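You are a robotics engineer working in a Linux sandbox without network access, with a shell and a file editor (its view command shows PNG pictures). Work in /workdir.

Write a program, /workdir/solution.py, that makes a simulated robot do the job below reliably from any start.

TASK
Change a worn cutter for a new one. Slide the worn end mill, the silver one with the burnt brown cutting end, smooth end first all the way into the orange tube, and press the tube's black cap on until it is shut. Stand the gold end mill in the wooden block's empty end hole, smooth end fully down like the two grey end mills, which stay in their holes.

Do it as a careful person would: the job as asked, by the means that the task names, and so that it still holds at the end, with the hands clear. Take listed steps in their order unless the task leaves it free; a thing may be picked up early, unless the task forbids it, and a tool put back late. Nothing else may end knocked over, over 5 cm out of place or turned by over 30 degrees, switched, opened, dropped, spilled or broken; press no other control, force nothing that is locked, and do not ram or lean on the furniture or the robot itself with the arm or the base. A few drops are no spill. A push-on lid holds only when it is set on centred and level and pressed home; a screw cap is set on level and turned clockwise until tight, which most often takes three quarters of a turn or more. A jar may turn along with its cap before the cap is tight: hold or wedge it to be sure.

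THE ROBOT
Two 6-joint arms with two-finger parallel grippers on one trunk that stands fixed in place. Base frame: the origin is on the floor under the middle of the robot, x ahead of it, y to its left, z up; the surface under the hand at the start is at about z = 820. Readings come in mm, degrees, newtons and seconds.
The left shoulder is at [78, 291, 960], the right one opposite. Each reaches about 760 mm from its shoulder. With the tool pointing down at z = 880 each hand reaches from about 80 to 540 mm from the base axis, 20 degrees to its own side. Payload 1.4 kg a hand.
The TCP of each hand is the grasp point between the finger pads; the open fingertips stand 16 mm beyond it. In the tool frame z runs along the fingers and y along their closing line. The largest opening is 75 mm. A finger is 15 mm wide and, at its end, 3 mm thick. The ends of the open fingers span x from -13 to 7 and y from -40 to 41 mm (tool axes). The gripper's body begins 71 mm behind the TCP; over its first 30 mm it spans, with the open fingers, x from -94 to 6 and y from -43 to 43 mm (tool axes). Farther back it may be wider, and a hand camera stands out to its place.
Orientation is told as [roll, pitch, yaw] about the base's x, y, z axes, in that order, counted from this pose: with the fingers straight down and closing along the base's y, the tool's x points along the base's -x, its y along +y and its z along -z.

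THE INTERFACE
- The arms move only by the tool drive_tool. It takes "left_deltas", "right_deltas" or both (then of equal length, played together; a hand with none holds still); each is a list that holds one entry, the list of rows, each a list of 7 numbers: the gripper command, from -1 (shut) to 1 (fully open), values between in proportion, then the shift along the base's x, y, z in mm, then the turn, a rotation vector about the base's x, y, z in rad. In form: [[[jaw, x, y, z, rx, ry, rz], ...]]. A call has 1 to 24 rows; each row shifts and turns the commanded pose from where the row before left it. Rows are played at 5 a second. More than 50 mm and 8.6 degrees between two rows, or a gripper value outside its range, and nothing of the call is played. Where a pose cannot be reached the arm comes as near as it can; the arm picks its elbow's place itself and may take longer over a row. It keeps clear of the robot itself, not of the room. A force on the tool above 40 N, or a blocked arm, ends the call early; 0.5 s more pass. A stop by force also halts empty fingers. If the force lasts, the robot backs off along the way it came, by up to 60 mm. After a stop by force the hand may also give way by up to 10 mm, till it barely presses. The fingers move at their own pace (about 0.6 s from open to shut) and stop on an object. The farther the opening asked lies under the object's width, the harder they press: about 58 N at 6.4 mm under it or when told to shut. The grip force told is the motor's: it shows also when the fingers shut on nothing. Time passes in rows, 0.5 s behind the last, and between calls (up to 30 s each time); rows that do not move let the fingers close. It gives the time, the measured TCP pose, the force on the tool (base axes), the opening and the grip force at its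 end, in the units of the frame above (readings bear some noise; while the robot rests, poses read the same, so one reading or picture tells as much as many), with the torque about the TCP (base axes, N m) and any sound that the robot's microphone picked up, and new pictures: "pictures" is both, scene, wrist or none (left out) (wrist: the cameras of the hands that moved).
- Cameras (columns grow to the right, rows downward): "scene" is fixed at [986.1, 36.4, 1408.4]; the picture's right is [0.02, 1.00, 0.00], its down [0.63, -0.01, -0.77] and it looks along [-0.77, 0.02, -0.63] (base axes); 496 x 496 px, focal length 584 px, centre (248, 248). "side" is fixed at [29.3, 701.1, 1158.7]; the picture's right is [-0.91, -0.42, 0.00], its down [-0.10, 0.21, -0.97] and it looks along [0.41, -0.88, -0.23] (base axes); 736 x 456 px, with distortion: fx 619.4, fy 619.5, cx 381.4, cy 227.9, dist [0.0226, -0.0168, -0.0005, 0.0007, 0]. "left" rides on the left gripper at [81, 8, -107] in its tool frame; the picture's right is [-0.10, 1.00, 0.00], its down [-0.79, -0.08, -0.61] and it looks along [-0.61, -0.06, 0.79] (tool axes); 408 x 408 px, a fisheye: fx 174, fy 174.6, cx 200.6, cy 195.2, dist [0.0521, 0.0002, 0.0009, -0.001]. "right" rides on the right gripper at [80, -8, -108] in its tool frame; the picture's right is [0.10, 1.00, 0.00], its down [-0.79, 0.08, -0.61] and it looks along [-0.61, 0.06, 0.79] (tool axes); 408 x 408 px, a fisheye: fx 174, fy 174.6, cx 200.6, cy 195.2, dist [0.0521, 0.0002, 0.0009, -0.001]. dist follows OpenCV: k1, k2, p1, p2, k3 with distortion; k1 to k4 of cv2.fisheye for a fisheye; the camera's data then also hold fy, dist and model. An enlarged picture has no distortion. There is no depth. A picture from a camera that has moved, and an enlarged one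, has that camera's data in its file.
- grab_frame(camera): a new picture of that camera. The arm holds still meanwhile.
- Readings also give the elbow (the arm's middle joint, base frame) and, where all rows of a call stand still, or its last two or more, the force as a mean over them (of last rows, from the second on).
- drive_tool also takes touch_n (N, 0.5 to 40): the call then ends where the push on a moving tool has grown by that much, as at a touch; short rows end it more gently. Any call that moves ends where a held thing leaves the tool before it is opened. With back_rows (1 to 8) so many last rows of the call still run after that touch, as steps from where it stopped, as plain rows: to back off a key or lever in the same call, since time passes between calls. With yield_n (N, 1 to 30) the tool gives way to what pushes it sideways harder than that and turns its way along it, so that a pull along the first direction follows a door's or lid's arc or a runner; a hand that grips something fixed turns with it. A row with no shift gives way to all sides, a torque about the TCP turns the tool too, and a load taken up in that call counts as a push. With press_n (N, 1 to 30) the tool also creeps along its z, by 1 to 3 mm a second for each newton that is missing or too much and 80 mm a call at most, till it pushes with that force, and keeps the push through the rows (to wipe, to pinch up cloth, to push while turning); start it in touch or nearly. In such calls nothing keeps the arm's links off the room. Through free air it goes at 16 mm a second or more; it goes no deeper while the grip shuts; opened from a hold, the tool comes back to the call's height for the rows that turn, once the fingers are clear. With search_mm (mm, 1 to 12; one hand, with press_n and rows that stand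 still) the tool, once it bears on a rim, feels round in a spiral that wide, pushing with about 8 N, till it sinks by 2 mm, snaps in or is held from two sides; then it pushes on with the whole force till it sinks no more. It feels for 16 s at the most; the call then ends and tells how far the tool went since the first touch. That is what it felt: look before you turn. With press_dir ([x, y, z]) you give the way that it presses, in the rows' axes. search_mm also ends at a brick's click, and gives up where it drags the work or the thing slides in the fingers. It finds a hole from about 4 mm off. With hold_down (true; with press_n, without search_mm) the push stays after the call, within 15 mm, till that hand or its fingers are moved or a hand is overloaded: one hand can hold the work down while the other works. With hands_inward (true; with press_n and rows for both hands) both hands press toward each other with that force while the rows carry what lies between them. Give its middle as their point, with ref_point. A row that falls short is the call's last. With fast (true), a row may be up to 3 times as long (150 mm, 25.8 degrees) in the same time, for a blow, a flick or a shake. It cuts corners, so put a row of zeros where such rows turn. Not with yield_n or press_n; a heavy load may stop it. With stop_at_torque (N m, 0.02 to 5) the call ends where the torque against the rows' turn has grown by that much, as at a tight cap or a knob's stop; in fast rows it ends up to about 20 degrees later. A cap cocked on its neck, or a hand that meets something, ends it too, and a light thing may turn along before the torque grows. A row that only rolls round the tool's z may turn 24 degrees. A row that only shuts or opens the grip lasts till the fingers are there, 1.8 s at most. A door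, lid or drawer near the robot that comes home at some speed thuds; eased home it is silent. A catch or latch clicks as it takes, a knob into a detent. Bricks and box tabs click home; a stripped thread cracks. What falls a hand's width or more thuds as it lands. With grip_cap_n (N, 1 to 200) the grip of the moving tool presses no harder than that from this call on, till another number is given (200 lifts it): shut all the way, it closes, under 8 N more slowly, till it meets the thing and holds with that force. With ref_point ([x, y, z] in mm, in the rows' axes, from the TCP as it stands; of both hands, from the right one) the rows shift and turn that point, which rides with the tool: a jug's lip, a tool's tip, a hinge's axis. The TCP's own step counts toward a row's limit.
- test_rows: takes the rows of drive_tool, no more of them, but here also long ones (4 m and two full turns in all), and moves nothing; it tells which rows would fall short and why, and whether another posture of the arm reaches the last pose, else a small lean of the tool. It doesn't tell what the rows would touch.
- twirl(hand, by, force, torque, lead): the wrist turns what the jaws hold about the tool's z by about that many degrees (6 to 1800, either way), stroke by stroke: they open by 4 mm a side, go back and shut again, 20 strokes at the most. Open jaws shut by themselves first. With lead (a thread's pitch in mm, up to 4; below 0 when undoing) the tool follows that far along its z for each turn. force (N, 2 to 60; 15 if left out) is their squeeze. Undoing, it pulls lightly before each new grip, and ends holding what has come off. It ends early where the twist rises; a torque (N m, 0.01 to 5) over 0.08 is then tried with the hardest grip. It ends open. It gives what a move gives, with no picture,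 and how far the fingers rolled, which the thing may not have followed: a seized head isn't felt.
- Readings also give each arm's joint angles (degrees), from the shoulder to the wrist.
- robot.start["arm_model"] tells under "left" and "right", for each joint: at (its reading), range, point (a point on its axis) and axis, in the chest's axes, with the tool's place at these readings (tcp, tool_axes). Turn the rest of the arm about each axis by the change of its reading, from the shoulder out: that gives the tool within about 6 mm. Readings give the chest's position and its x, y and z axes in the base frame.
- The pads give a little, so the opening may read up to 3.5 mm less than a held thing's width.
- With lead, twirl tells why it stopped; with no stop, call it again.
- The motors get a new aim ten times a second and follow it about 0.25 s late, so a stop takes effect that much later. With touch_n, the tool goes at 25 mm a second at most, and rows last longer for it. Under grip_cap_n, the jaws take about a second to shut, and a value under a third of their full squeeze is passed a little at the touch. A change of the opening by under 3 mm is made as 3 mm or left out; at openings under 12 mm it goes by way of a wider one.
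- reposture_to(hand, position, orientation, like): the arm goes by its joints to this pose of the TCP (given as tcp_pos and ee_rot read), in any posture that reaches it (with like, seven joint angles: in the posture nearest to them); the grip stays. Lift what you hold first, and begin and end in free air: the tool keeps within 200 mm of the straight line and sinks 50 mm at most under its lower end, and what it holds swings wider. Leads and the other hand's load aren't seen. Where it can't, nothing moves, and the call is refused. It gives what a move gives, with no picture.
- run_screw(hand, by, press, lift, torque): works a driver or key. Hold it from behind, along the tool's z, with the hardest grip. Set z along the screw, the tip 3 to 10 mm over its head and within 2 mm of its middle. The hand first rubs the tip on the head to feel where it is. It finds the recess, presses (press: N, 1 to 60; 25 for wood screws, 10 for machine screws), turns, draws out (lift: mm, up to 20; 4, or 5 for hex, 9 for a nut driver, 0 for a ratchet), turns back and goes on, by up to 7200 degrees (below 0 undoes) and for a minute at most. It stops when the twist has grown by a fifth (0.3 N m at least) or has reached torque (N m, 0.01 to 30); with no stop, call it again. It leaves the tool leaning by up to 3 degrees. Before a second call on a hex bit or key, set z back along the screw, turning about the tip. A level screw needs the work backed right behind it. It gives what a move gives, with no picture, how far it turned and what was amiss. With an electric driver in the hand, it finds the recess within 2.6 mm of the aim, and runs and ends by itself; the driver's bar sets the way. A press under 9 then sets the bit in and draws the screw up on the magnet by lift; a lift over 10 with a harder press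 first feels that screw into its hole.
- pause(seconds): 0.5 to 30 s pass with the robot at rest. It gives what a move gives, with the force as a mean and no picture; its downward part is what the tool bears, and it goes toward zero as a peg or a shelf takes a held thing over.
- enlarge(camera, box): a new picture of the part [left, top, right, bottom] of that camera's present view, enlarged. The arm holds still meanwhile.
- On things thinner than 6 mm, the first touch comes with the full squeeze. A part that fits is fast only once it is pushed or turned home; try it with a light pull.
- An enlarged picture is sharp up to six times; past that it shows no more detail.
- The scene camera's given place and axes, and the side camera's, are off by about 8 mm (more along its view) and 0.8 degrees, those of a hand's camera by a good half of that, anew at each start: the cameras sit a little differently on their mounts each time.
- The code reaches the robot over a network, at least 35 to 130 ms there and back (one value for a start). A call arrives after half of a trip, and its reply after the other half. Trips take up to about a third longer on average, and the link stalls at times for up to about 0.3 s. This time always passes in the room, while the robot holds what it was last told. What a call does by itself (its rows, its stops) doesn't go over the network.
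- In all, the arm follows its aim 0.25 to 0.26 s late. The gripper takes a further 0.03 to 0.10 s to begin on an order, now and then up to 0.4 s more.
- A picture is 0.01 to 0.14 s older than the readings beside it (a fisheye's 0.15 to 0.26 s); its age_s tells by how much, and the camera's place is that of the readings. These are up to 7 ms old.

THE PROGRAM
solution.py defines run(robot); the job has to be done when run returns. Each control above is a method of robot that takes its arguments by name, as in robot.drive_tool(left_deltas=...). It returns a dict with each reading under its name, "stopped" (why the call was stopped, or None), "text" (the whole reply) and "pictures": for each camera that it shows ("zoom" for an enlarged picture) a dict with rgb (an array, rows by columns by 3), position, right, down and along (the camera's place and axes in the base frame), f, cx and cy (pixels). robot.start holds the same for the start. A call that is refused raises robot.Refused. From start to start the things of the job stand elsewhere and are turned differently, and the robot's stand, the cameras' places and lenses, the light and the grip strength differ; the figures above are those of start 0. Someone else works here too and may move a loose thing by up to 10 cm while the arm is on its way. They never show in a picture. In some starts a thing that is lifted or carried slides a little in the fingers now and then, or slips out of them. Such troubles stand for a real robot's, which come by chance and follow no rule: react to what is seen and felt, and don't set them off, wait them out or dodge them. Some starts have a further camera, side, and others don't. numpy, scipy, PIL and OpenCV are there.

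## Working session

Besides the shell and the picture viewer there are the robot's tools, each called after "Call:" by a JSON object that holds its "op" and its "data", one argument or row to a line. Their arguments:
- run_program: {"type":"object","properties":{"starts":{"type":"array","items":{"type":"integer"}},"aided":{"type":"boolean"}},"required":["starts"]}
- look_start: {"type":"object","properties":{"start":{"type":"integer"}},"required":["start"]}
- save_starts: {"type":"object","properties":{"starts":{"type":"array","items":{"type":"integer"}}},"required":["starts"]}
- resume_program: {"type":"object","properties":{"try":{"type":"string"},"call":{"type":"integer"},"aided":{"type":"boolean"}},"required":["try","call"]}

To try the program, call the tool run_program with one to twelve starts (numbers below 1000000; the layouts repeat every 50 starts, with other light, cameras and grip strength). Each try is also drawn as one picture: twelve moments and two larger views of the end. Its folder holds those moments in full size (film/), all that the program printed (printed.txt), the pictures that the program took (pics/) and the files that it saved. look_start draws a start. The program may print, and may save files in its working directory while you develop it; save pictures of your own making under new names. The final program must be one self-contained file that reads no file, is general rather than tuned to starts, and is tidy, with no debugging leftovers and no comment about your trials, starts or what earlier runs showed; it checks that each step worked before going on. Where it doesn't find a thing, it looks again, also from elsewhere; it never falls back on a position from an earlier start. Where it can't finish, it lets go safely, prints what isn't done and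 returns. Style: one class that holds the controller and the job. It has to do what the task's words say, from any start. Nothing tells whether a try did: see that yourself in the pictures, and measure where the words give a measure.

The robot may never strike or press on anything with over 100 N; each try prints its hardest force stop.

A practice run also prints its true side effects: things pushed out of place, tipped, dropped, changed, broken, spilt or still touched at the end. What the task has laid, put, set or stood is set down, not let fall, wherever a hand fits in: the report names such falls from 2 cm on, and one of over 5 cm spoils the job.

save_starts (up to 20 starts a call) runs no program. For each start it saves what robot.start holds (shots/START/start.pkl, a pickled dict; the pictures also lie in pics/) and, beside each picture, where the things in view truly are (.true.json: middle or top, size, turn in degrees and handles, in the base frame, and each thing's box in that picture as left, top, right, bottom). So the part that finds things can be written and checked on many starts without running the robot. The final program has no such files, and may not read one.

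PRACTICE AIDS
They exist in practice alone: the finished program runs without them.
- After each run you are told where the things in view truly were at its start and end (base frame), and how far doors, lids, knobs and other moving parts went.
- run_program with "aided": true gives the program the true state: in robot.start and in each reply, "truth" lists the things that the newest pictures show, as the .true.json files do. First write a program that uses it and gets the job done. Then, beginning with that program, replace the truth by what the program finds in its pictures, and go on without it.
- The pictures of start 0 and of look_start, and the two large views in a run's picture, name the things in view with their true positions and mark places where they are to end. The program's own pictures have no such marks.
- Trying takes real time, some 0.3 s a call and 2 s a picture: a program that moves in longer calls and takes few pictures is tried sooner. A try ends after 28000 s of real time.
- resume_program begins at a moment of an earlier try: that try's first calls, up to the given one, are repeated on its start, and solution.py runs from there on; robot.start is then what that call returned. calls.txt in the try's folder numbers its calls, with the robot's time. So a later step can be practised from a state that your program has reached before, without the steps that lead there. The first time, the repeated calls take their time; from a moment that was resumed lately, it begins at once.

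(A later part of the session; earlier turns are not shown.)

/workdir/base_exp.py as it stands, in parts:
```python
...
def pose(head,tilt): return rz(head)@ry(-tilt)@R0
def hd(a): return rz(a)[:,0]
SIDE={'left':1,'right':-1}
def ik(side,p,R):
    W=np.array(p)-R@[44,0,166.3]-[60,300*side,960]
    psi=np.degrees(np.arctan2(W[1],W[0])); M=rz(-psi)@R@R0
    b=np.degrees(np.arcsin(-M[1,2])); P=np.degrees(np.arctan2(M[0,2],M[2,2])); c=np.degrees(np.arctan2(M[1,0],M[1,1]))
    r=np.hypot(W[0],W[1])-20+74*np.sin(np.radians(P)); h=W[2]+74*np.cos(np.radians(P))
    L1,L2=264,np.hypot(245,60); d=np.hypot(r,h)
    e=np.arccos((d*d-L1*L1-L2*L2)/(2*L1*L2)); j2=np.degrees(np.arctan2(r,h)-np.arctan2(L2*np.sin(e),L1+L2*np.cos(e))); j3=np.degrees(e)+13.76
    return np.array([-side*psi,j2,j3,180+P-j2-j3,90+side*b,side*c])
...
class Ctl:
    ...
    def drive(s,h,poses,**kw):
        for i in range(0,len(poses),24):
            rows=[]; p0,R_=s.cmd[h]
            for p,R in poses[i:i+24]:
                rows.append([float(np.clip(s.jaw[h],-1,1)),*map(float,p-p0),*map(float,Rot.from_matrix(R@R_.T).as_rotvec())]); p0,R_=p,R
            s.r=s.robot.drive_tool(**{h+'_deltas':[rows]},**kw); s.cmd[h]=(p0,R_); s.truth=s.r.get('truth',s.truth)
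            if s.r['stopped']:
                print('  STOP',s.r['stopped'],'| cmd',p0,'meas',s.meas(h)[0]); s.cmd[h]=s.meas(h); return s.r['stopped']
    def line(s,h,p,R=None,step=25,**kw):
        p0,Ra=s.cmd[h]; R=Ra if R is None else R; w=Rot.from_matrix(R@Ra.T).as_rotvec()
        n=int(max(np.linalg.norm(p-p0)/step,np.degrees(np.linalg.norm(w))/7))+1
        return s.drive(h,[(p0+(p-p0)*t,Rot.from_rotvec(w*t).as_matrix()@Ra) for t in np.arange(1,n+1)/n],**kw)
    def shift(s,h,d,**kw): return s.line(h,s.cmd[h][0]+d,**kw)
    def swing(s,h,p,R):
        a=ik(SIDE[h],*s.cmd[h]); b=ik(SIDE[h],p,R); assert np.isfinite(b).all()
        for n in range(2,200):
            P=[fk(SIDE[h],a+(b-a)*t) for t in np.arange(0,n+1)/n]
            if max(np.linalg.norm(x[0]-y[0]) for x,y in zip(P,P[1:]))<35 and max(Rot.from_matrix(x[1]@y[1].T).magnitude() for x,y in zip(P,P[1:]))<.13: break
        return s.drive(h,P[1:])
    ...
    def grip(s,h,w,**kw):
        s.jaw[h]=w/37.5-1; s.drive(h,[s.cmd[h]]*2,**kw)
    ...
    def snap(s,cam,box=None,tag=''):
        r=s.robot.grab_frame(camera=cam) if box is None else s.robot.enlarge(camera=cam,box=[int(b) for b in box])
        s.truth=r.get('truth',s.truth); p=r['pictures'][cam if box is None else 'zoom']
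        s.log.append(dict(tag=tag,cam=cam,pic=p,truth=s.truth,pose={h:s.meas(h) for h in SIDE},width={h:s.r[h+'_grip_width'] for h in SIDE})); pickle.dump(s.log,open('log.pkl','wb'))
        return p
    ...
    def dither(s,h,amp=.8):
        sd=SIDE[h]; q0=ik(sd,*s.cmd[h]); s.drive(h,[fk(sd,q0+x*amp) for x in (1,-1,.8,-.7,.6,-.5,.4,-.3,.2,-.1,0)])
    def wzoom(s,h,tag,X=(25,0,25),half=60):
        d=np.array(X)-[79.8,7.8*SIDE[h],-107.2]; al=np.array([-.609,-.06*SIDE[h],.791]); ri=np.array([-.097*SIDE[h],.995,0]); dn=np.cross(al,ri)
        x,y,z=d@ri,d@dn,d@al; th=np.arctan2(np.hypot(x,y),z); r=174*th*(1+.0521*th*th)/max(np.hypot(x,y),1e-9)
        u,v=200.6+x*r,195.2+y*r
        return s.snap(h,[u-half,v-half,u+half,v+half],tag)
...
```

View /workdir/a.png

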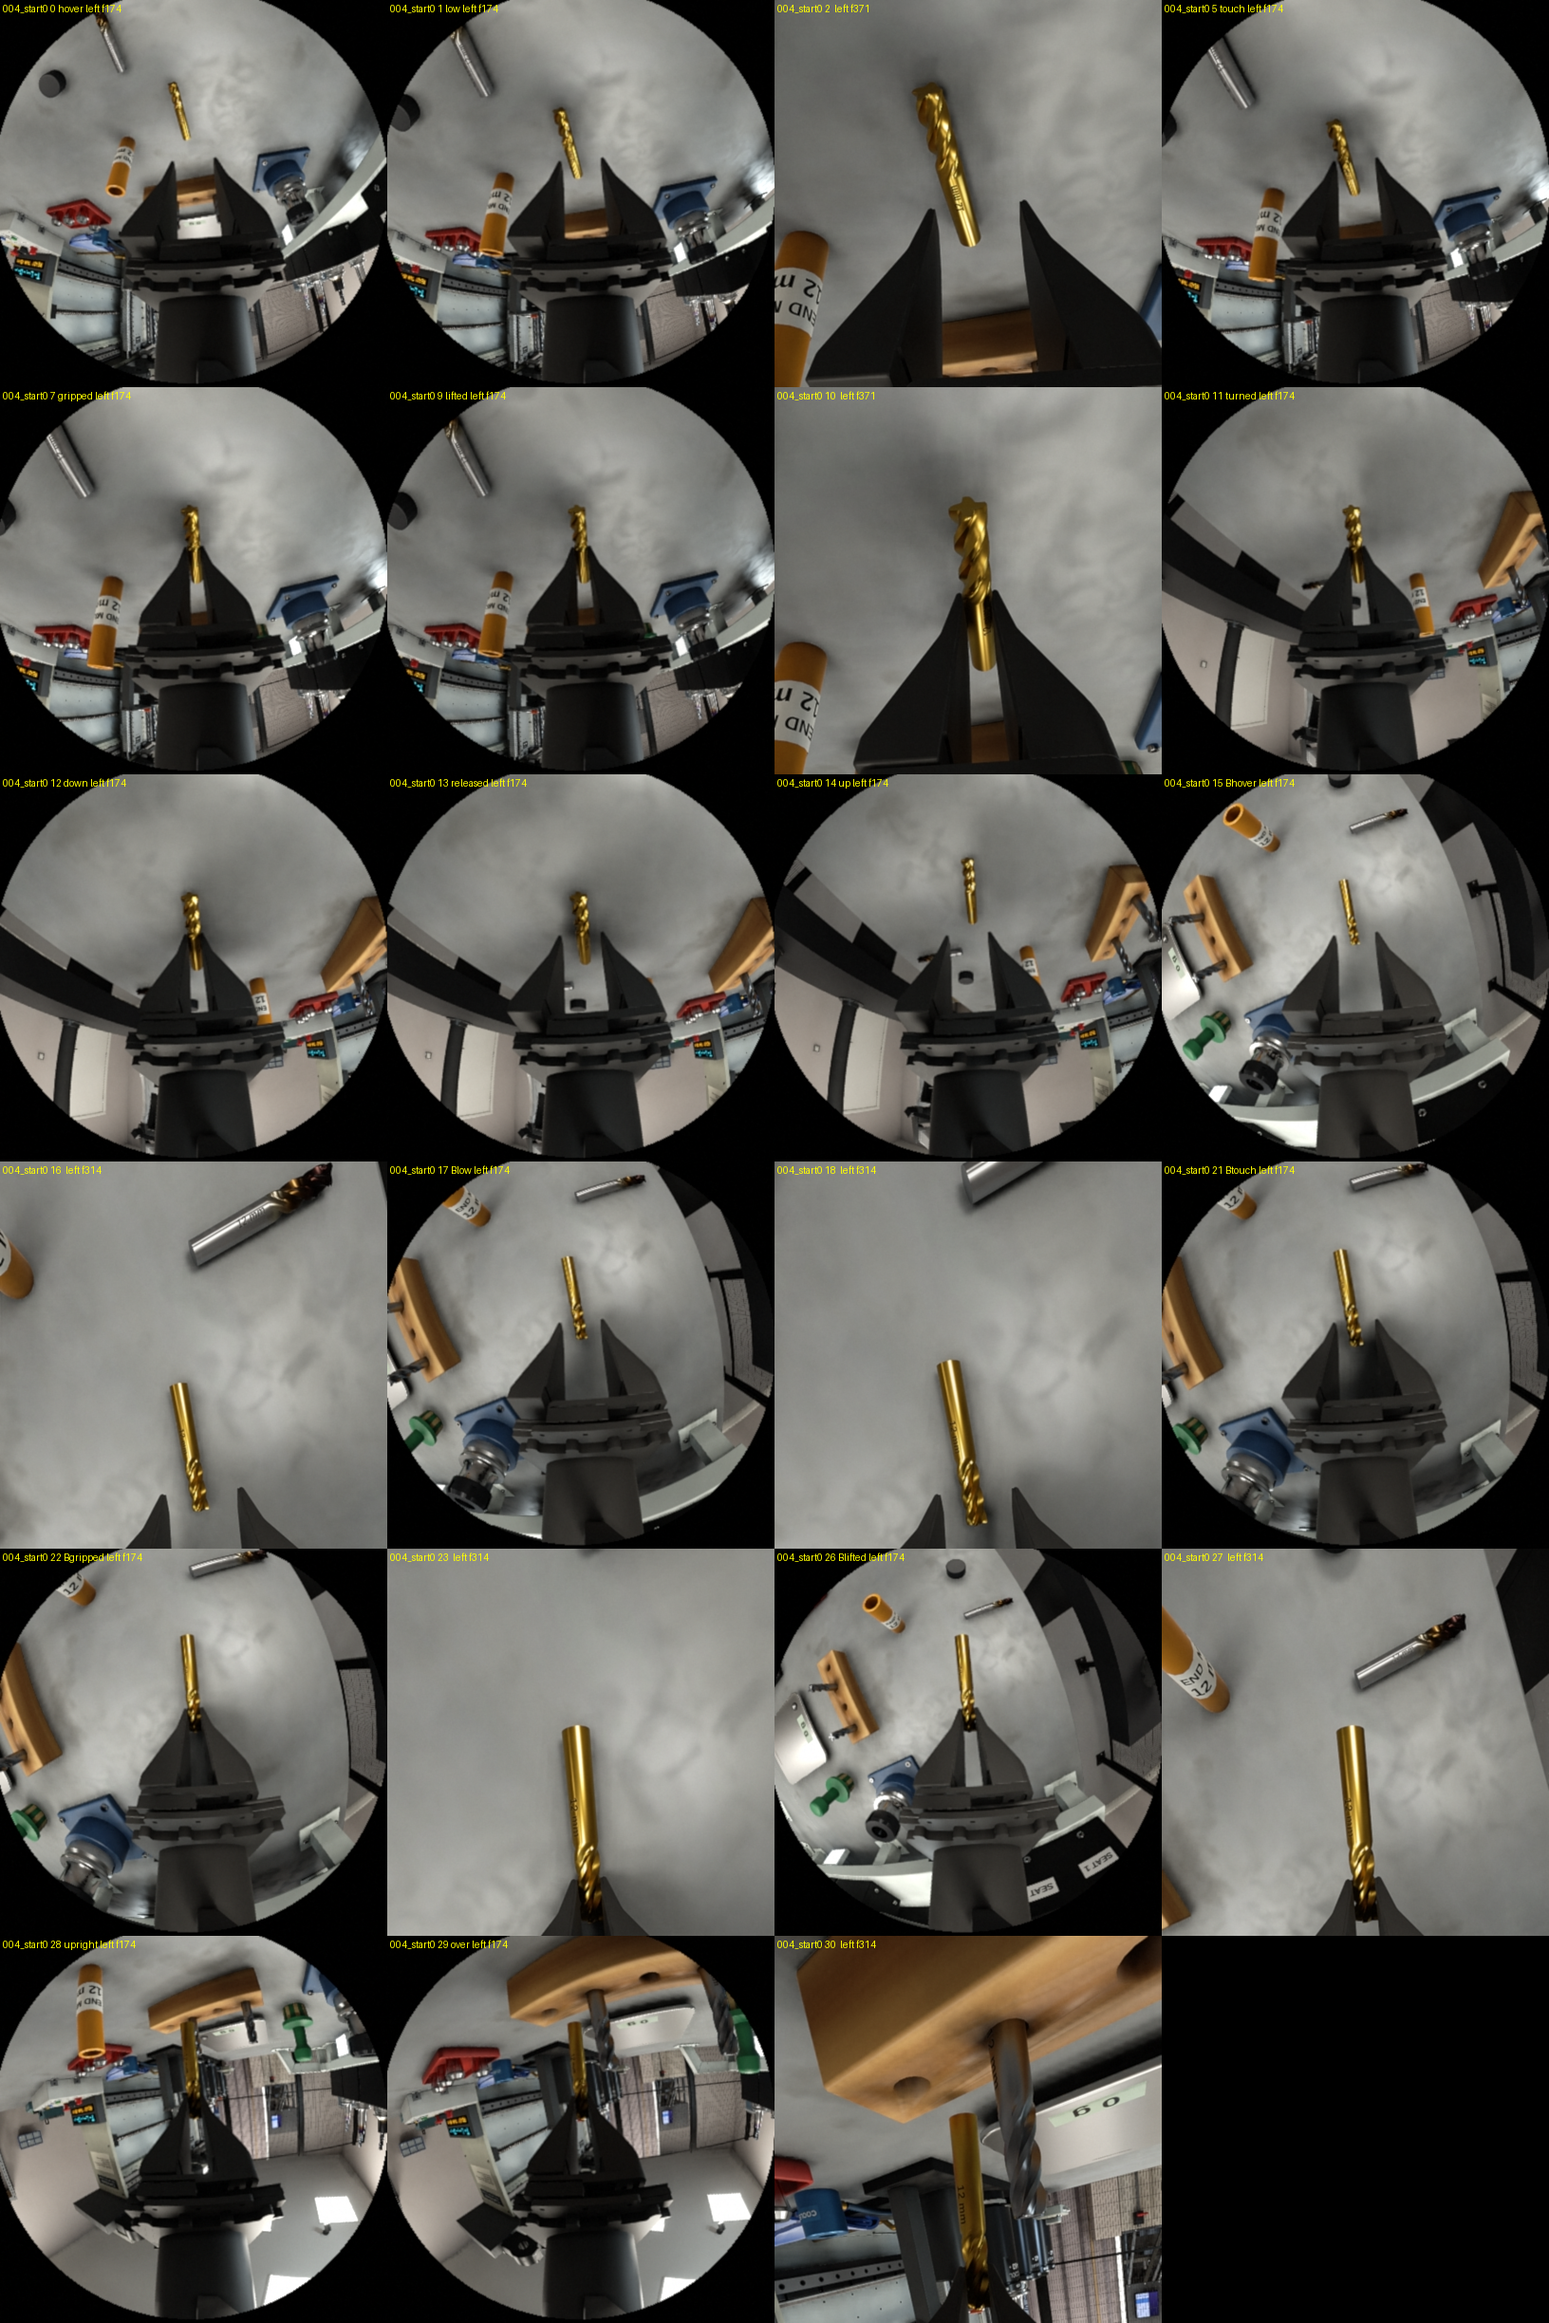

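```bash
cd /workdir && python - <<'E'
import pickle,numpy as np,cv2
def g(r,i): return pickle.load(open(f'runs/{r}/log.pkl','rb'))[i]['pic']['rgb']
C=[g('008_start3',26)[200:320,160:280],g('008_start3',17)[70:190,150:270],g('004_start0',30)[120:240,100:220],g('010_start3',11)[130:250,150:270],g('008_start3',16)[290:408,160:280],g('004_start0',15)[20:140,60:180]]
C=[cv2.resize(c,(600,600),interpolation=cv2.INTER_NEAREST) for c in C]
cv2.imwrite('a.png',np.vstack([np.hstack(C[:3]),np.hstack(C[3:])])[...,::-1])
print(g('010_start3',11)[150,150:180].T); print(g('008_start3',17)[120,170:235].mean(1).round())
E
```

```text
[[149 148 147 147 146 146 146 146 145 145 147 150 151 146 141 138 135 132
  130 127 126 125 123 122 119 119 118 116 115 115]
 [143 141 141 142 141 141 141 141 141 141 141 140 133 117 102  93  87  83
   80  77  75  75  73  72  69  69  69  68  66  66]
 [138 137 136 137 136 136 136 135 135 135 135 132 119  94  70  54  43  36
   32  29  27  26  24  23  20  19  19  17  16  16]]
[178. 178. 179. 177. 176. 176. 176. 177. 178. 179. 175. 149. 108.  88.
  85.  82.  78.  76.  74.  73.  73.  95. 145. 178. 173. 184. 192. 167.
 150. 173. 202. 215. 202. 174. 161. 192. 248. 255. 254. 254. 255. 247.
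 176. 121.  97.  89.  91.  95.  96.  95.  91.  84.  76.  65.  59.  61.
  70.  81. 102. 143. 176. 182. 181. 180. 179.]
```

View /workdir/a.png

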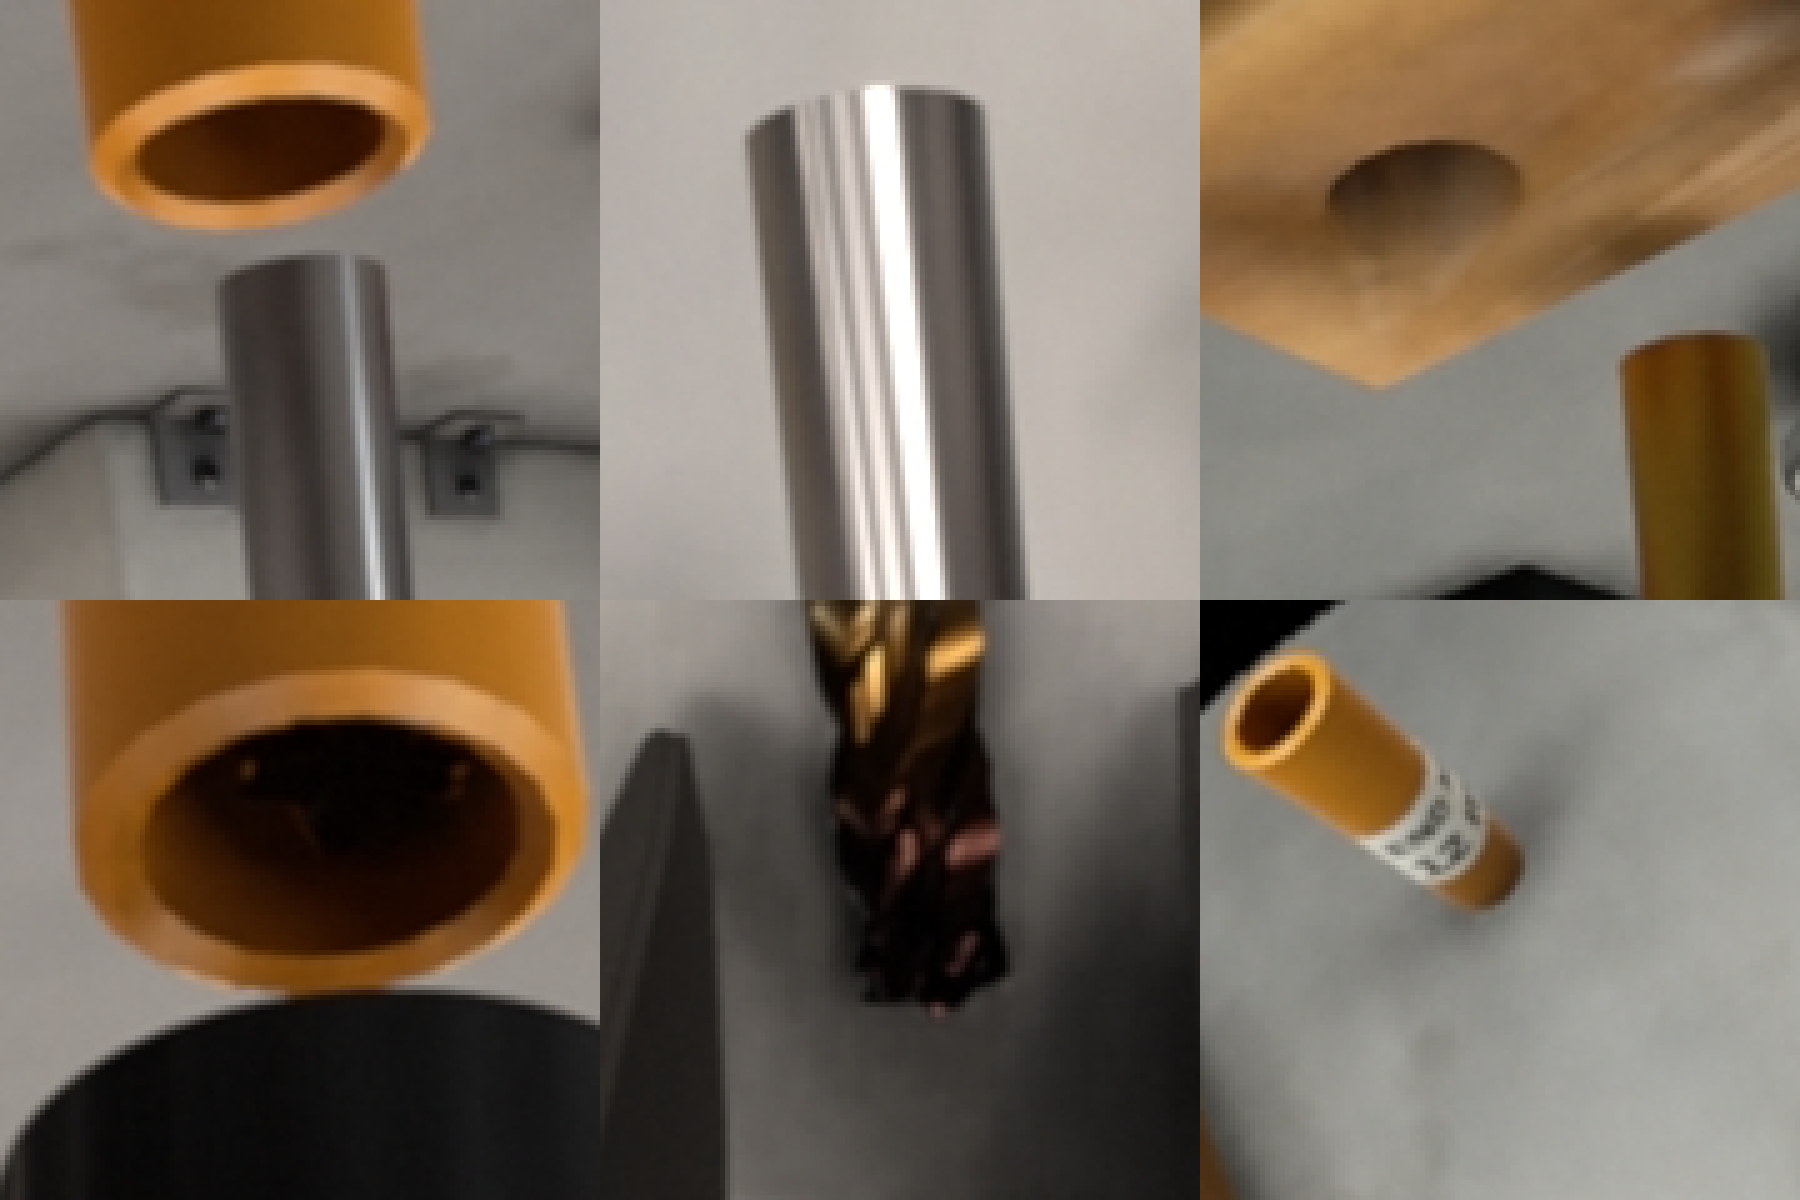

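```bash
cd /workdir && cat base_exp.py > solution.py && cat >> solution.py <<'E'
LO=np.array([-148,-88,2,-88,2,-118]); HI=np.array([173,118,175,88,178,118])
def run(robot):
    c=Ctl(robot); rng=np.random.default_rng(int(robot.start['left_tcp_pos'][0]*10))
    truth=list(c.truth)
    park={'left':(np.array([220,230,1050.]),pose(-23,0)),'right':(np.array([220,-330,1050.]),pose(-10,0))}
    for h in SIDE:
        p,R=c.cmd[h]; b=np.array([60,300*SIDE[h],p[2]]); d=(p-b)/np.linalg.norm(p-b)
        c.line(h,b+d*170+[0,0,25]); c.swing(h,*park[h])
    for h in SIDE:
        sd=SIDE[h]; B=np.array([60,300*sd,0]); a=-35*sd
        c.swing(h,B+hd(a)*400+[0,0,1080],pose(a,40)); c.snap(h,None,'survey'); c.wzoom(h,'survey wide',(50,0,60),110)
        c.line(h,c.cmd[h][0],pose(a,0))
        for w in (75,45,20):
            c.grip(h,w); c.drive(h,[c.cmd[h]]*2); c.wzoom(h,f'fingers {w}',(0,0,0),70)
        c.grip(h,60); n=0
        while n<12:
            P=np.array([rng.uniform(340,700),rng.uniform(-130,150),rng.uniform(1010,1040)]); a=np.degrees(np.arctan2(*(P-B)[1::-1]))
            R=[pose(a+rng.uniform(-30,30),rng.uniform(55,75)),pose(a+rng.uniform(-40,40),rng.uniform(0,40)),pose(a+rng.choice([-1,1])*rng.uniform(60,110),rng.uniform(-25,20))][n%3]
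            if n%3: P[2]-=25
            with np.errstate(all='ignore'): q=ik(sd,P,R)
            if not (np.all(q>LO+8) and np.all(q<HI-8) and q[2]>25): continue
            c.shift(h,np.array([-10,0,15.])); c.swing(h,P,R); c.drive(h,[c.cmd[h]]*2); c.snap(h,None,f'pose {n}'); n+=1
            if n%4==0: c.dither(h,1.5); c.drive(h,[c.cmd[h]]*2); c.snap(h,None,f'dith {n}')
        c.swing(h,*park[h])
E
```

```text
(no output)
```

Call:
{"op": "run_program", "data": {
  "starts": [0,1,4,7,13,18,25,28],
  "aided": true
}}

```text
start 0: the program crashed; ended at 18 s after 19 calls; force stops 0; side effects: none; picture: runs/016_start0/film.png
truly, at the start (base frame, mm): worn 12 mm end mill middle [344.0, 100.0, 826.0], turned -90.0 degrees; tube top [487.0, 61.0, 824.0], turned -115.0 degrees; end mill tube middle [487.0, 61.0, 866.0], turned -115.0 degrees; 12 mm end mill middle [459.0, 150.0, 826.0], turned -90.0 degrees; fourth block hole top [620.0, 63.0, 828.0], turned -90.0 degrees; tube cap middle [360.0, 10.0, 829.0], turned -90.0 degrees; tool holder middle [362.0, 503.0, 1087.0], turned -90.0 degrees; 12 mm end mill middle [620.0, 177.0, 869.0], turned -90.0 degrees; 12 mm end mill middle [620.0, 101.0, 869.0], turned -50.0 degrees; collet nut middle [620.0, 320.0, 927.0], turned -90.0 degrees; tool holder middle [449.0, 511.0, 1082.0], turned -90.0 degrees; end mill block middle [620.0, 120.0, 838.0], turned -90.0 degrees; collet chuck middle [620.0, 320.0, 882.0], turned -90.0 degrees; collet middle [626.0, -140.0, 844.0], turned -90.0 degrees; collet middle [626.0, -192.0, 844.0], turned -90.0 degrees; tool holder middle [554.0, 517.0, 1090.0], turned -90.0 degrees
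truly, at the end (base frame, mm): worn 12 mm end mill middle [344.0, 100.0, 826.0], turned -90.0 degrees; tube top [487.0, 61.0, 824.0], turned -115.0 degrees; end mill tube middle [487.0, 61.0, 866.0], turned -115.0 degrees; 12 mm end mill middle [459.0, 150.0, 826.0], turned -90.0 degrees; fourth block hole top [620.0, 63.0, 828.0], turned -90.0 degrees; tube cap middle [360.0, 10.0, 829.0], turned -90.0 degrees; 12 mm end mill middle [620.0, 101.0, 869.0], turned -50.0 degrees; 12 mm end mill middle [620.0, 177.0, 869.0], turned -90.0 degrees; end mill block middle [620.0, 120.0, 838.0], turned -90.0 degrees; collet middle [626.0, -140.0, 844.0], turned -90.0 degrees; collet nut middle [620.0, 320.0, 927.0], turned -90.0 degrees; collet middle [676.0, -140.0, 844.0], turned -90.0 degrees; collet middle [626.0, -192.0, 844.0], turned -90.0 degrees; collet chuck middle [620.0, 320.0, 882.0], turned -90.0 degrees; bench scale tare button middle [764.0, 60.0, 839.0], slid to -0.0 (shut 0.0, open 2.0); collet tray middle [650.0, -190.0, 829.0], turned -88.0 degrees
truly, parts that move: bench scale tare button slides from 0 (shut) to 2 (open) mm: -0 at the start, -0 to -0 on the way, -0 at the end
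solution.py:17: RuntimeWarning: invalid value encountered in arccos
  e=np.arccos((d*d-L1*L1-L2*L2)/(2*L1*L2)); j2=np.degrees(np.arctan2(r,h)-np.arctan2(L2*np.sin(e),L1+L2*np.cos(e))); j3=np.degrees(e)+13.76
  r = _umath_linalg.det(a, signature=signature)
Traceback (most recent call last):
  File "solution.py", line 138, in run
    c.shift(h,np.array([-10,0,15.])); c.swing(h,P,R); c.drive(h,[c.cmd[h]]*2); c.snap(h,None,f'pose {n}'); n+=1
                                      ~~~~~~~^^^^^^^
  File "solution.py", line 47, in swing
    return s.drive(h,P[1:])
           ~~~~~~~^^^^^^^^^
  File "solution.py", line 33, in drive
    rows.append([float(np.clip(s.jaw[h],-1,1)),*map(float,p-p0),*map(float,Rot.from_matrix(R@R_.T).as_rotvec())]); p0,R_=p,R
                                                                           ~~~~~~~~~~~~~~~^^^^^^^^
  File "scipy/spatial/transform/_rotation.pyx", line 1159, in scipy.spatial.transform._rotation.Rotation.from_matrix
numpy.linalg.LinAlgError: SVD did not converge

start 1: the program crashed; ended at 17 s after 19 calls; force stops 0; side effects: none; picture: runs/016_start1/film.png
truly, at the start (base frame, mm): worn 12 mm end mill middle [343.0, 0.0, 826.0], turned -90.0 degrees; tube top [481.0, -77.0, 824.0], turned -151.0 degrees; end mill tube middle [481.0, -77.0, 866.0], turned -151.0 degrees; 12 mm end mill middle [459.0, 50.0, 826.0], turned -90.0 degrees; fourth block hole top [620.0, -37.0, 828.0], turned -90.0 degrees; tube cap middle [360.0, -90.0, 829.0], turned -90.0 degrees; tool holder middle [362.0, 403.0, 1087.0], turned -90.0 degrees; collet middle [626.0, -240.0, 844.0], turned -90.0 degrees; 12 mm end mill middle [620.0, 1.0, 869.0], turned -50.0 degrees; 12 mm end mill middle [620.0, 77.0, 869.0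], turned -90.0 degrees; collet middle [626.0, -292.0, 844.0], turned -90.0 degrees; tool holder middle [449.0, 411.0, 1082.0], turned -90.0 degrees; end mill block middle [620.0, 20.0, 838.0], turned -90.0 degrees; collet nut middle [620.0, 220.0, 927.0], turned -90.0 degrees; collet middle [626.0, -344.0, 844.0], turned -90.0 degrees; collet chuck middle [620.0, 220.0, 882.0], turned -90.0 degrees
truly, at the end (base frame, mm): worn 12 mm end mill middle [343.0, 0.0, 826.0], turned -90.0 degrees; tube top [481.0, -77.0, 824.0], turned -151.0 degrees; end mill tube middle [481.0, -77.0, 866.0], turned -151.0 degrees; 12 mm end mill middle [459.0, 50.0, 826.0], turned -90.0 degrees; fourth block hole top [620.0, -37.0, 828.0], turned -90.0 degrees; tube cap middle [360.0, -90.0, 829.0], turned -90.0 degrees; 12 mm end mill middle [620.0, 1.0, 869.0], turned -50.0 degrees; 12 mm end mill middle [620.0, 77.0, 869.0], turned -90.0 degrees; end mill block middle [620.0, 20.0, 838.0], turned -90.0 degrees; collet nut middle [620.0, 220.0, 927.0], turned -90.0 degrees; collet chuck middle [620.0, 220.0, 882.0], turned -90.0 degrees; collet middle [626.0, -240.0, 844.0], turned -90.0 degrees; collet middle [626.0, -292.0, 844.0], turned -90.0 degrees; bench scale tare button middle [764.0, -40.0, 839.0], slid to -0.0 (shut 0.0, open 2.0); collet middle [626.0, -344.0, 844.0], turned -90.0 degrees; collet middle [676.0, -240.0, 844.0], turned -90.0 degrees
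truly, parts that move: bench scale tare button slides from 0 (shut) to 2 (open) mm: -0 at the start, -0 to -0 on the way, -0 at the end
solution.py:17: RuntimeWarning: invalid value encountered in arccos
  e=np.arccos((d*d-L1*L1-L2*L2)/(2*L1*L2)); j2=np.degrees(np.arctan2(r,h)-np.arctan2(L2*np.sin(e),L1+L2*np.cos(e))); j3=np.degrees(e)+13.76
  r = _umath_linalg.det(a, signature=signature)
Traceback (most recent call last):
  File "solution.py", line 138, in run
    c.shift(h,np.array([-10,0,15.])); c.swing(h,P,R); c.drive(h,[c.cmd[h]]*2); c.snap(h,None,f'pose {n}'); n+=1
                                      ~~~~~~~^^^^^^^
  File "solution.py", line 47, in swing
    return s.drive(h,P[1:])
           ~~~~~~~^^^^^^^^^
  File "solution.py", line 33, in drive
    rows.append([float(np.clip(s.jaw[h],-1,1)),*map(float,p-p0),*map(float,Rot.from_matrix(R@R_.T).as_rotvec())]); p0,R_=p,R
                                                                           ~~~~~~~~~~~~~~~^^^^^^^^
  File "scipy/spatial/transform/_rotation.pyx", line 1159, in scipy.spatial.transform._rotation.Rotation.from_matrix
numpy.linalg.LinAlgError: SVD did not converge

start 4: the program crashed; ended at 18 s after 19 calls; force stops 0; side effects: none; picture: runs/016_start4/film.png
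truly, at the start (base frame, mm): worn 12 mm end mill middle [444.0, 50.0, 826.0], turned -90.0 degrees; tube top [472.0, -153.0, 824.0], turned -133.0 degrees; end mill tube middle [472.0, -153.0, 866.0], turned -133.0 degrees; 12 mm end mill middle [559.0, 100.0, 826.0], turned -90.0 degrees; fourth block hole top [720.0, 13.0, 828.0], turned -90.0 degrees; tool holder middle [462.0, 453.0, 1087.0], turned -90.0 degrees; tube cap middle [460.0, -40.0, 829.0], turned -90.0 degrees; tool holder middle [549.0, 461.0, 1082.0], turned -90.0 degrees; tool holder middle [654.0, 467.0, 1090.0], turned -90.0 degrees
truly, at the end (base frame, mm): worn 12 mm end mill middle [444.0, 50.0, 826.0], turned -90.0 degrees; tube top [472.0, -153.0, 824.0], turned -133.0 degrees; end mill tube middle [472.0, -153.0, 866.0], turned -133.0 degrees; 12 mm end mill middle [559.0, 100.0, 826.0], turned -90.0 degrees; fourth block hole top [720.0, 13.0, 828.0], turned -90.0 degrees; tube cap middle [460.0, -40.0, 829.0], turned -90.0 degrees; tool holder middle [462.0, 453.0, 1087.0], turned -90.0 degrees; 12 mm end mill middle [720.0, 127.0, 869.0], turned -90.0 degrees; collet nut middle [720.0, 270.0, 927.0], turned -90.0 degrees; tool holder middle [549.0, 461.0, 1082.0], turned -90.0 degrees; 12 mm end mill middle [720.0, 51.0, 869.0], turned -50.0 degrees; end mill block middle [720.0, 70.0, 838.0], turned -90.0 degrees; collet chuck middle [720.0, 270.0, 882.0], turned -90.0 degrees; tool holder middle [654.0, 467.0, 1090.0], turned -90.0 degrees
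solution.py:17: RuntimeWarning: invalid value encountered in arccos
  e=np.arccos((d*d-L1*L1-L2*L2)/(2*L1*L2)); j2=np.degrees(np.arctan2(r,h)-np.arctan2(L2*np.sin(e),L1+L2*np.cos(e))); j3=np.degrees(e)+13.76
  r = _umath_linalg.det(a, signature=signature)
Traceback (most recent call last):
  File "solution.py", line 138, in run
    c.shift(h,np.array([-10,0,15.])); c.swing(h,P,R); c.drive(h,[c.cmd[h]]*2); c.snap(h,None,f'pose {n}'); n+=1
                                      ~~~~~~~^^^^^^^
  File "solution.py", line 47, in swing
    return s.drive(h,P[1:])
           ~~~~~~~^^^^^^^^^
  File "solution.py", line 33, in drive
    rows.append([float(np.clip(s.jaw[h],-1,1)),*map(float,p-p0),*map(float,Rot.from_matrix(R@R_.T).as_rotvec())]); p0,R_=p,R
                                                                           ~~~~~~~~~~~~~~~^^^^^^^^
  File "scipy/spatial/transform/_rotation.pyx", line 1159, in scipy.spatial.transform._rotation.Rotation.from_matrix
numpy.linalg.LinAlgError: SVD did not converge

start 7: the program crashed; ended at 18 s after 19 calls; force stops 0; side effects: none; picture: runs/016_start7/film.png
truly, at the start (base frame, mm): worn 12 mm end mill middle [394.0, 50.0, 826.0], turned -90.0 degrees; tube top [501.0, 8.0, 824.0], turned 86.0 degrees; end mill tube middle [501.0, 8.0, 866.0], turned 86.0 degrees; 12 mm end mill middle [509.0, 100.0, 826.0], turned -90.0 degrees; fourth block hole top [670.0, 13.0, 828.0], turned -90.0 degrees; tube cap middle [410.0, -40.0, 829.0], turned -90.0 degrees; tool holder middle [412.0, 453.0, 1087.0], turned -90.0 degrees; collet middle [676.0, -190.0, 844.0], turned -90.0 degrees; collet middle [676.0, -242.0, 844.0], turned -90.0 degrees; tool holder middle [499.0, 461.0, 1082.0], turned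 -90.0 degrees; collet middle [676.0, -294.0, 844.0], turned -90.0 degrees; 12 mm end mill middle [670.0, 127.0, 869.0], turned -90.0 degrees; 12 mm end mill middle [670.0, 51.0, 869.0], turned -50.0 degrees
truly, at the end (base frame, mm): worn 12 mm end mill middle [394.0, 50.0, 826.0], turned -90.0 degrees; tube top [501.0, 8.0, 824.0], turned 86.0 degrees; end mill tube middle [501.0, 8.0, 866.0], turned 86.0 degrees; 12 mm end mill middle [509.0, 100.0, 826.0], turned -90.0 degrees; fourth block hole top [670.0, 13.0, 828.0], turned -90.0 degrees; tube cap middle [410.0, -40.0, 829.0], turned -90.0 degrees; 12 mm end mill middle [670.0, 51.0, 869.0], turned -50.0 degrees; 12 mm end mill middle [670.0, 127.0, 869.0], turned -90.0 degrees; end mill block middle [670.0, 70.0, 838.0], turned -90.0 degrees; collet nut middle [670.0, 270.0, 927.0], turned -90.0 degrees; collet chuck middle [670.0, 270.0, 882.0], turned -90.0 degrees; collet middle [676.0, -190.0, 844.0], turned -90.0 degrees; tool holder middle [412.0, 453.0, 1087.0], turned -90.0 degrees; collet middle [676.0, -242.0, 844.0], turned -90.0 degrees; collet middle [726.0, -190.0, 844.0], turned -90.0 degrees
truly, parts that move: bench scale tare button slides from 0 (shut) to 2 (open) mm: -0 at the start, -0 to -0 on the way, -0 at the end
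solution.py:17: RuntimeWarning: invalid value encountered in arccos
  e=np.arccos((d*d-L1*L1-L2*L2)/(2*L1*L2)); j2=np.degrees(np.arctan2(r,h)-np.arctan2(L2*np.sin(e),L1+L2*np.cos(e))); j3=np.degrees(e)+13.76
  r = _umath_linalg.det(a, signature=signature)
Traceback (most recent call last):
  File "solution.py", line 138, in run
    c.shift(h,np.array([-10,0,15.])); c.swing(h,P,R); c.drive(h,[c.cmd[h]]*2); c.snap(h,None,f'pose {n}'); n+=1
                                      ~~~~~~~^^^^^^^
  File "solution.py", line 47, in swing
    return s.drive(h,P[1:])
           ~~~~~~~^^^^^^^^^
  File "solution.py", line 33, in drive
    rows.append([float(np.clip(s.jaw[h],-1,1)),*map(float,p-p0),*map(float,Rot.from_matrix(R@R_.T).as_rotvec())]); p0,R_=p,R
                                                                           ~~~~~~~~~~~~~~~^^^^^^^^
  File "scipy/spatial/transform/_rotation.pyx", line 1159, in scipy.spatial.transform._rotation.Rotation.from_matrix
numpy.linalg.LinAlgError: SVD did not converge

start 13: the program crashed; ended at 18 s after 19 calls; force stops 0; side effects: none; picture: runs/016_start13/film.png
truly, at the start (base frame, mm): worn 12 mm end mill middle [394.0, 50.0, 826.0], turned -90.0 degrees; tube top [419.0, 8.0, 824.0], turned 25.0 degrees; end mill tube middle [419.0, 8.0, 866.0], turned 25.0 degrees; 12 mm end mill middle [509.0, 100.0, 826.0], turned -90.0 degrees; fourth block hole top [670.0, 13.0, 828.0], turned -90.0 degrees; tube cap middle [410.0, -40.0, 829.0], turned -90.0 degrees; tool holder middle [412.0, 453.0, 1087.0], turned -90.0 degrees; tool holder middle [499.0, 461.0, 1082.0], turned -90.0 degrees; collet nut middle [670.0, 270.0, 927.0], turned -90.0 degrees; 12 mm end mill middle [670.0, 127.0, 869.0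], turned -90.0 degrees; collet chuck middle [670.0, 270.0, 882.0], turned -90.0 degrees; 12 mm end mill middle [670.0, 51.0, 869.0], turned -50.0 degrees; tool holder middle [604.0, 467.0, 1090.0], turned -90.0 degrees; end mill block middle [670.0, 70.0, 838.0], turned -90.0 degrees
truly, at the end (base frame, mm): worn 12 mm end mill middle [394.0, 50.0, 826.0], turned -90.0 degrees; tube top [419.0, 8.0, 824.0], turned 25.0 degrees; end mill tube middle [419.0, 8.0, 866.0], turned 25.0 degrees; 12 mm end mill middle [509.0, 100.0, 826.0], turned -90.0 degrees; fourth block hole top [670.0, 13.0, 828.0], turned -90.0 degrees; tube cap middle [410.0, -40.0, 829.0], turned -90.0 degrees; 12 mm end mill middle [670.0, 51.0, 869.0], turned -50.0 degrees; 12 mm end mill middle [670.0, 127.0, 869.0], turned -90.0 degrees; end mill block middle [670.0, 70.0, 838.0], turned -90.0 degrees; collet nut middle [670.0, 270.0, 927.0], turned -90.0 degrees; collet chuck middle [670.0, 270.0, 882.0], turned -90.0 degrees; collet middle [676.0, -190.0, 844.0], turned -90.0 degrees; tool holder middle [412.0, 453.0, 1087.0], turned -90.0 degrees; tool holder middle [499.0, 461.0, 1082.0], turned -90.0 degrees; collet middle [726.0, -190.0, 844.0], turned -90.0 degrees; collet middle [676.0, -242.0, 844.0], turned -90.0 degrees
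solution.py:17: RuntimeWarning: invalid value encountered in arccos
  e=np.arccos((d*d-L1*L1-L2*L2)/(2*L1*L2)); j2=np.degrees(np.arctan2(r,h)-np.arctan2(L2*np.sin(e),L1+L2*np.cos(e))); j3=np.degrees(e)+13.76
  r = _umath_linalg.det(a, signature=signature)
Traceback (most recent call last):
  File "solution.py", line 138, in run
    c.shift(h,np.array([-10,0,15.])); c.swing(h,P,R); c.drive(h,[c.cmd[h]]*2); c.snap(h,None,f'pose {n}'); n+=1
                                      ~~~~~~~^^^^^^^
  File "solution.py", line 47, in swing
    return s.drive(h,P[1:])
           ~~~~~~~^^^^^^^^^
  File "solution.py", line 33, in drive
    rows.append([float(np.clip(s.jaw[h],-1,1)),*map(float,p-p0),*map(float,Rot.from_matrix(R@R_.T).as_rotvec())]); p0,R_=p,R
                                                                           ~~~~~~~~~~~~~~~^^^^^^^^
  File "scipy/spatial/transform/_rotation.pyx", line 1159, in scipy.spatial.transform._rotation.Rotation.from_matrix
numpy.linalg.LinAlgError: SVD did not converge

start 18: the program crashed; ended at 19 s after 19 calls; force stops 0; side effects: none; picture: runs/016_start18/film.png
truly, at the start (base frame, mm): worn 12 mm end mill middle [394.0, 50.0, 826.0], turned -90.0 degrees; tube top [499.0, -24.0, 824.0], turned 178.0 degrees; end mill tube middle [499.0, -24.0, 866.0], turned 178.0 degrees; 12 mm end mill middle [508.0, 100.0, 826.0], turned -90.0 degrees; fourth block hole top [670.0, 13.0, 828.0], turned -90.0 degrees; tube cap middle [410.0, -40.0, 829.0], turned -90.0 degrees; tool holder middle [412.0, 453.0, 1087.0], turned -90.0 degrees; tool holder middle [499.0, 461.0, 1082.0], turned -90.0 degrees; collet nut middle [670.0, 270.0, 927.0], turned -90.0 degrees; 12 mm end mill middle [670.0, 127.0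, 869.0], turned -90.0 degrees; collet chuck middle [670.0, 270.0, 882.0], turned -90.0 degrees; 12 mm end mill middle [670.0, 51.0, 869.0], turned -50.0 degrees; end mill block middle [670.0, 70.0, 838.0], turned -90.0 degrees; tool holder middle [604.0, 467.0, 1090.0], turned -90.0 degrees
truly, at the end (base frame, mm): worn 12 mm end mill middle [394.0, 50.0, 826.0], turned -90.0 degrees; tube top [499.0, -24.0, 824.0], turned 178.0 degrees; end mill tube middle [499.0, -24.0, 866.0], turned 178.0 degrees; 12 mm end mill middle [508.0, 100.0, 826.0], turned -90.0 degrees; fourth block hole top [670.0, 13.0, 828.0], turned -90.0 degrees; tube cap middle [410.0, -40.0, 829.0], turned -90.0 degrees; 12 mm end mill middle [670.0, 51.0, 869.0], turned -50.0 degrees; 12 mm end mill middle [670.0, 127.0, 869.0], turned -90.0 degrees; end mill block middle [670.0, 70.0, 838.0], turned -90.0 degrees; collet nut middle [670.0, 270.0, 927.0], turned -90.0 degrees; collet chuck middle [670.0, 270.0, 882.0], turned -90.0 degrees; tool holder middle [412.0, 453.0, 1087.0], turned -90.0 degrees; collet middle [676.0, -190.0, 844.0], turned -90.0 degrees; tool holder middle [499.0, 461.0, 1082.0], turned -90.0 degrees; collet middle [726.0, -190.0, 844.0], turned -90.0 degrees; collet middle [676.0, -242.0, 844.0], turned -90.0 degrees
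solution.py:17: RuntimeWarning: invalid value encountered in arccos
  e=np.arccos((d*d-L1*L1-L2*L2)/(2*L1*L2)); j2=np.degrees(np.arctan2(r,h)-np.arctan2(L2*np.sin(e),L1+L2*np.cos(e))); j3=np.degrees(e)+13.76
  r = _umath_linalg.det(a, signature=signature)
Traceback (most recent call last):
  File "solution.py", line 138, in run
    c.shift(h,np.array([-10,0,15.])); c.swing(h,P,R); c.drive(h,[c.cmd[h]]*2); c.snap(h,None,f'pose {n}'); n+=1
                                      ~~~~~~~^^^^^^^
  File "solution.py", line 47, in swing
    return s.drive(h,P[1:])
           ~~~~~~~^^^^^^^^^
  File "solution.py", line 33, in drive
    rows.append([float(np.clip(s.jaw[h],-1,1)),*map(float,p-p0),*map(float,Rot.from_matrix(R@R_.T).as_rotvec())]); p0,R_=p,R
                                                                           ~~~~~~~~~~~~~~~^^^^^^^^
  File "scipy/spatial/transform/_rotation.pyx", line 1159, in scipy.spatial.transform._rotation.Rotation.from_matrix
numpy.linalg.LinAlgError: SVD did not converge

start 25: the program crashed; ended at 18 s after 19 calls; force stops 0; side effects: none; picture: runs/016_start25/film.png
truly, at the start (base frame, mm): worn 12 mm end mill middle [394.0, 100.0, 826.0], turned -90.0 degrees; tube top [380.0, 66.0, 824.0], turned -86.0 degrees; end mill tube middle [380.0, 66.0, 866.0], turned -86.0 degrees; 12 mm end mill middle [509.0, 150.0, 826.0], turned -90.0 degrees; fourth block hole top [670.0, 63.0, 828.0], turned -90.0 degrees; tube cap middle [410.0, 10.0, 829.0], turned -90.0 degrees; tool holder middle [412.0, 503.0, 1087.0], turned -90.0 degrees; tool holder middle [499.0, 511.0, 1082.0], turned -90.0 degrees; 12 mm end mill middle [670.0, 177.0, 869.0], turned -90.0 degrees; collet nut middle [670.0, 320.0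, 927.0], turned -90.0 degrees; 12 mm end mill middle [670.0, 101.0, 869.0], turned -50.0 degrees; end mill block middle [670.0, 120.0, 838.0], turned -90.0 degrees; collet chuck middle [670.0, 320.0, 882.0], turned -90.0 degrees
truly, at the end (base frame, mm): worn 12 mm end mill middle [394.0, 100.0, 826.0], turned -90.0 degrees; tube top [380.0, 66.0, 824.0], turned -86.0 degrees; end mill tube middle [380.0, 66.0, 866.0], turned -86.0 degrees; 12 mm end mill middle [509.0, 150.0, 826.0], turned -90.0 degrees; fourth block hole top [670.0, 63.0, 828.0], turned -90.0 degrees; tube cap middle [410.0, 10.0, 829.0], turned -90.0 degrees; 12 mm end mill middle [670.0, 101.0, 869.0], turned -50.0 degrees; 12 mm end mill middle [670.0, 177.0, 869.0], turned -90.0 degrees; end mill block middle [670.0, 120.0, 838.0], turned -90.0 degrees; collet middle [676.0, -140.0, 844.0], turned -90.0 degrees; collet nut middle [670.0, 320.0, 927.0], turned -90.0 degrees; collet chuck middle [670.0, 320.0, 882.0], turned -90.0 degrees; collet middle [676.0, -192.0, 844.0], turned -90.0 degrees; collet middle [726.0, -140.0, 844.0], turned -90.0 degrees; collet tray middle [700.0, -190.0, 829.0], turned -88.0 degrees
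solution.py:17: RuntimeWarning: invalid value encountered in arccos
  e=np.arccos((d*d-L1*L1-L2*L2)/(2*L1*L2)); j2=np.degrees(np.arctan2(r,h)-np.arctan2(L2*np.sin(e),L1+L2*np.cos(e))); j3=np.degrees(e)+13.76
  r = _umath_linalg.det(a, signature=signature)
Traceback (most recent call last):
  File "solution.py", line 138, in run
    c.shift(h,np.array([-10,0,15.])); c.swing(h,P,R); c.drive(h,[c.cmd[h]]*2); c.snap(h,None,f'pose {n}'); n+=1
                                      ~~~~~~~^^^^^^^
  File "solution.py", line 47, in swing
    return s.drive(h,P[1:])
           ~~~~~~~^^^^^^^^^
  File "solution.py", line 33, in drive
    rows.append([float(np.clip(s.jaw[h],-1,1)),*map(float,p-p0),*map(float,Rot.from_matrix(R@R_.T).as_rotvec())]); p0,R_=p,R
                                                                           ~~~~~~~~~~~~~~~^^^^^^^^
  File "scipy/spatial/transform/_rotation.pyx", line 1159, in scipy.spatial.transform._rotation.Rotation.from_matrix
numpy.linalg.LinAlgError: SVD did not converge

start 28: the program crashed; ended at 18 s after 19 calls; force stops 0; side effects: none; picture: runs/016_start28/film.png
truly, at the start (base frame, mm): worn 12 mm end mill middle [344.0, 50.0, 826.0], turned -90.0 degrees; tube top [442.0, -104.0, 824.0], turned -84.0 degrees; end mill tube middle [442.0, -104.0, 866.0], turned -84.0 degrees; 12 mm end mill middle [459.0, 100.0, 826.0], turned -90.0 degrees; fourth block hole top [620.0, 13.0, 828.0], turned -90.0 degrees; tool holder middle [362.0, 453.0, 1087.0], turned -90.0 degrees; tube cap middle [360.0, -40.0, 829.0], turned -90.0 degrees; tool holder middle [449.0, 461.0, 1082.0], turned -90.0 degrees; tool holder middle [554.0, 467.0, 1090.0], turned -90.0 degrees; collet middle [626.0, -190.0,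 844.0], turned -90.0 degrees; collet middle [626.0, -242.0, 844.0], turned -90.0 degrees; collet middle [626.0, -294.0, 844.0], turned -90.0 degrees; collet tray middle [650.0, -240.0, 829.0], turned -88.0 degrees; 12 mm end mill middle [620.0, 51.0, 869.0], turned -50.0 degrees; collet middle [676.0, -190.0, 844.0], turned -90.0 degrees; end mill block middle [620.0, 70.0, 838.0], turned -90.0 degrees
truly, at the end (base frame, mm): worn 12 mm end mill middle [344.0, 50.0, 826.0], turned -90.0 degrees; tube top [442.0, -104.0, 824.0], turned -84.0 degrees; end mill tube middle [442.0, -104.0, 866.0], turned -84.0 degrees; 12 mm end mill middle [459.0, 100.0, 826.0], turned -90.0 degrees; fourth block hole top [620.0, 13.0, 828.0], turned -90.0 degrees; collet nut middle [620.0, 270.0, 927.0], turned -90.0 degrees; 12 mm end mill middle [620.0, 127.0, 869.0], turned -90.0 degrees; tool holder middle [362.0, 453.0, 1087.0], turned -90.0 degrees; collet chuck middle [620.0, 270.0, 882.0], turned -90.0 degrees; tool holder middle [449.0, 461.0, 1082.0], turned -90.0 degrees; 12 mm end mill middle [620.0, 51.0, 869.0], turned -50.0 degrees; tube cap middle [360.0, -40.0, 829.0], turned -90.0 degrees; end mill block middle [620.0, 70.0, 838.0], turned -90.0 degrees; tool holder middle [554.0, 467.0, 1090.0], turned -90.0 degrees; taper wiper middle [750.0, 210.0, 873.0], turned -90.0 degrees; collet middle [626.0, -294.0, 844.0], turned -90.0 degrees
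solution.py:17: RuntimeWarning: invalid value encountered in arccos
  e=np.arccos((d*d-L1*L1-L2*L2)/(2*L1*L2)); j2=np.degrees(np.arctan2(r,h)-np.arctan2(L2*np.sin(e),L1+L2*np.cos(e))); j3=np.degrees(e)+13.76
  r = _umath_linalg.det(a, signature=signature)
Traceback (most recent call last):
  File "solution.py", line 138, in run
    c.shift(h,np.array([-10,0,15.])); c.swing(h,P,R); c.drive(h,[c.cmd[h]]*2); c.snap(h,None,f'pose {n}'); n+=1
                                      ~~~~~~~^^^^^^^
  File "solution.py", line 47, in swing
    return s.drive(h,P[1:])
           ~~~~~~~^^^^^^^^^
  File "solution.py", line 33, in drive
    rows.append([float(np.clip(s.jaw[h],-1,1)),*map(float,p-p0),*map(float,Rot.from_matrix(R@R_.T).as_rotvec())]); p0,R_=p,R
                                                                           ~~~~~~~~~~~~~~~^^^^^^^^
  File "scipy/spatial/transform/_rotation.pyx", line 1159, in scipy.spatial.transform._rotation.Rotation.from_matrix
numpy.linalg.LinAlgError: SVD did not converge
```

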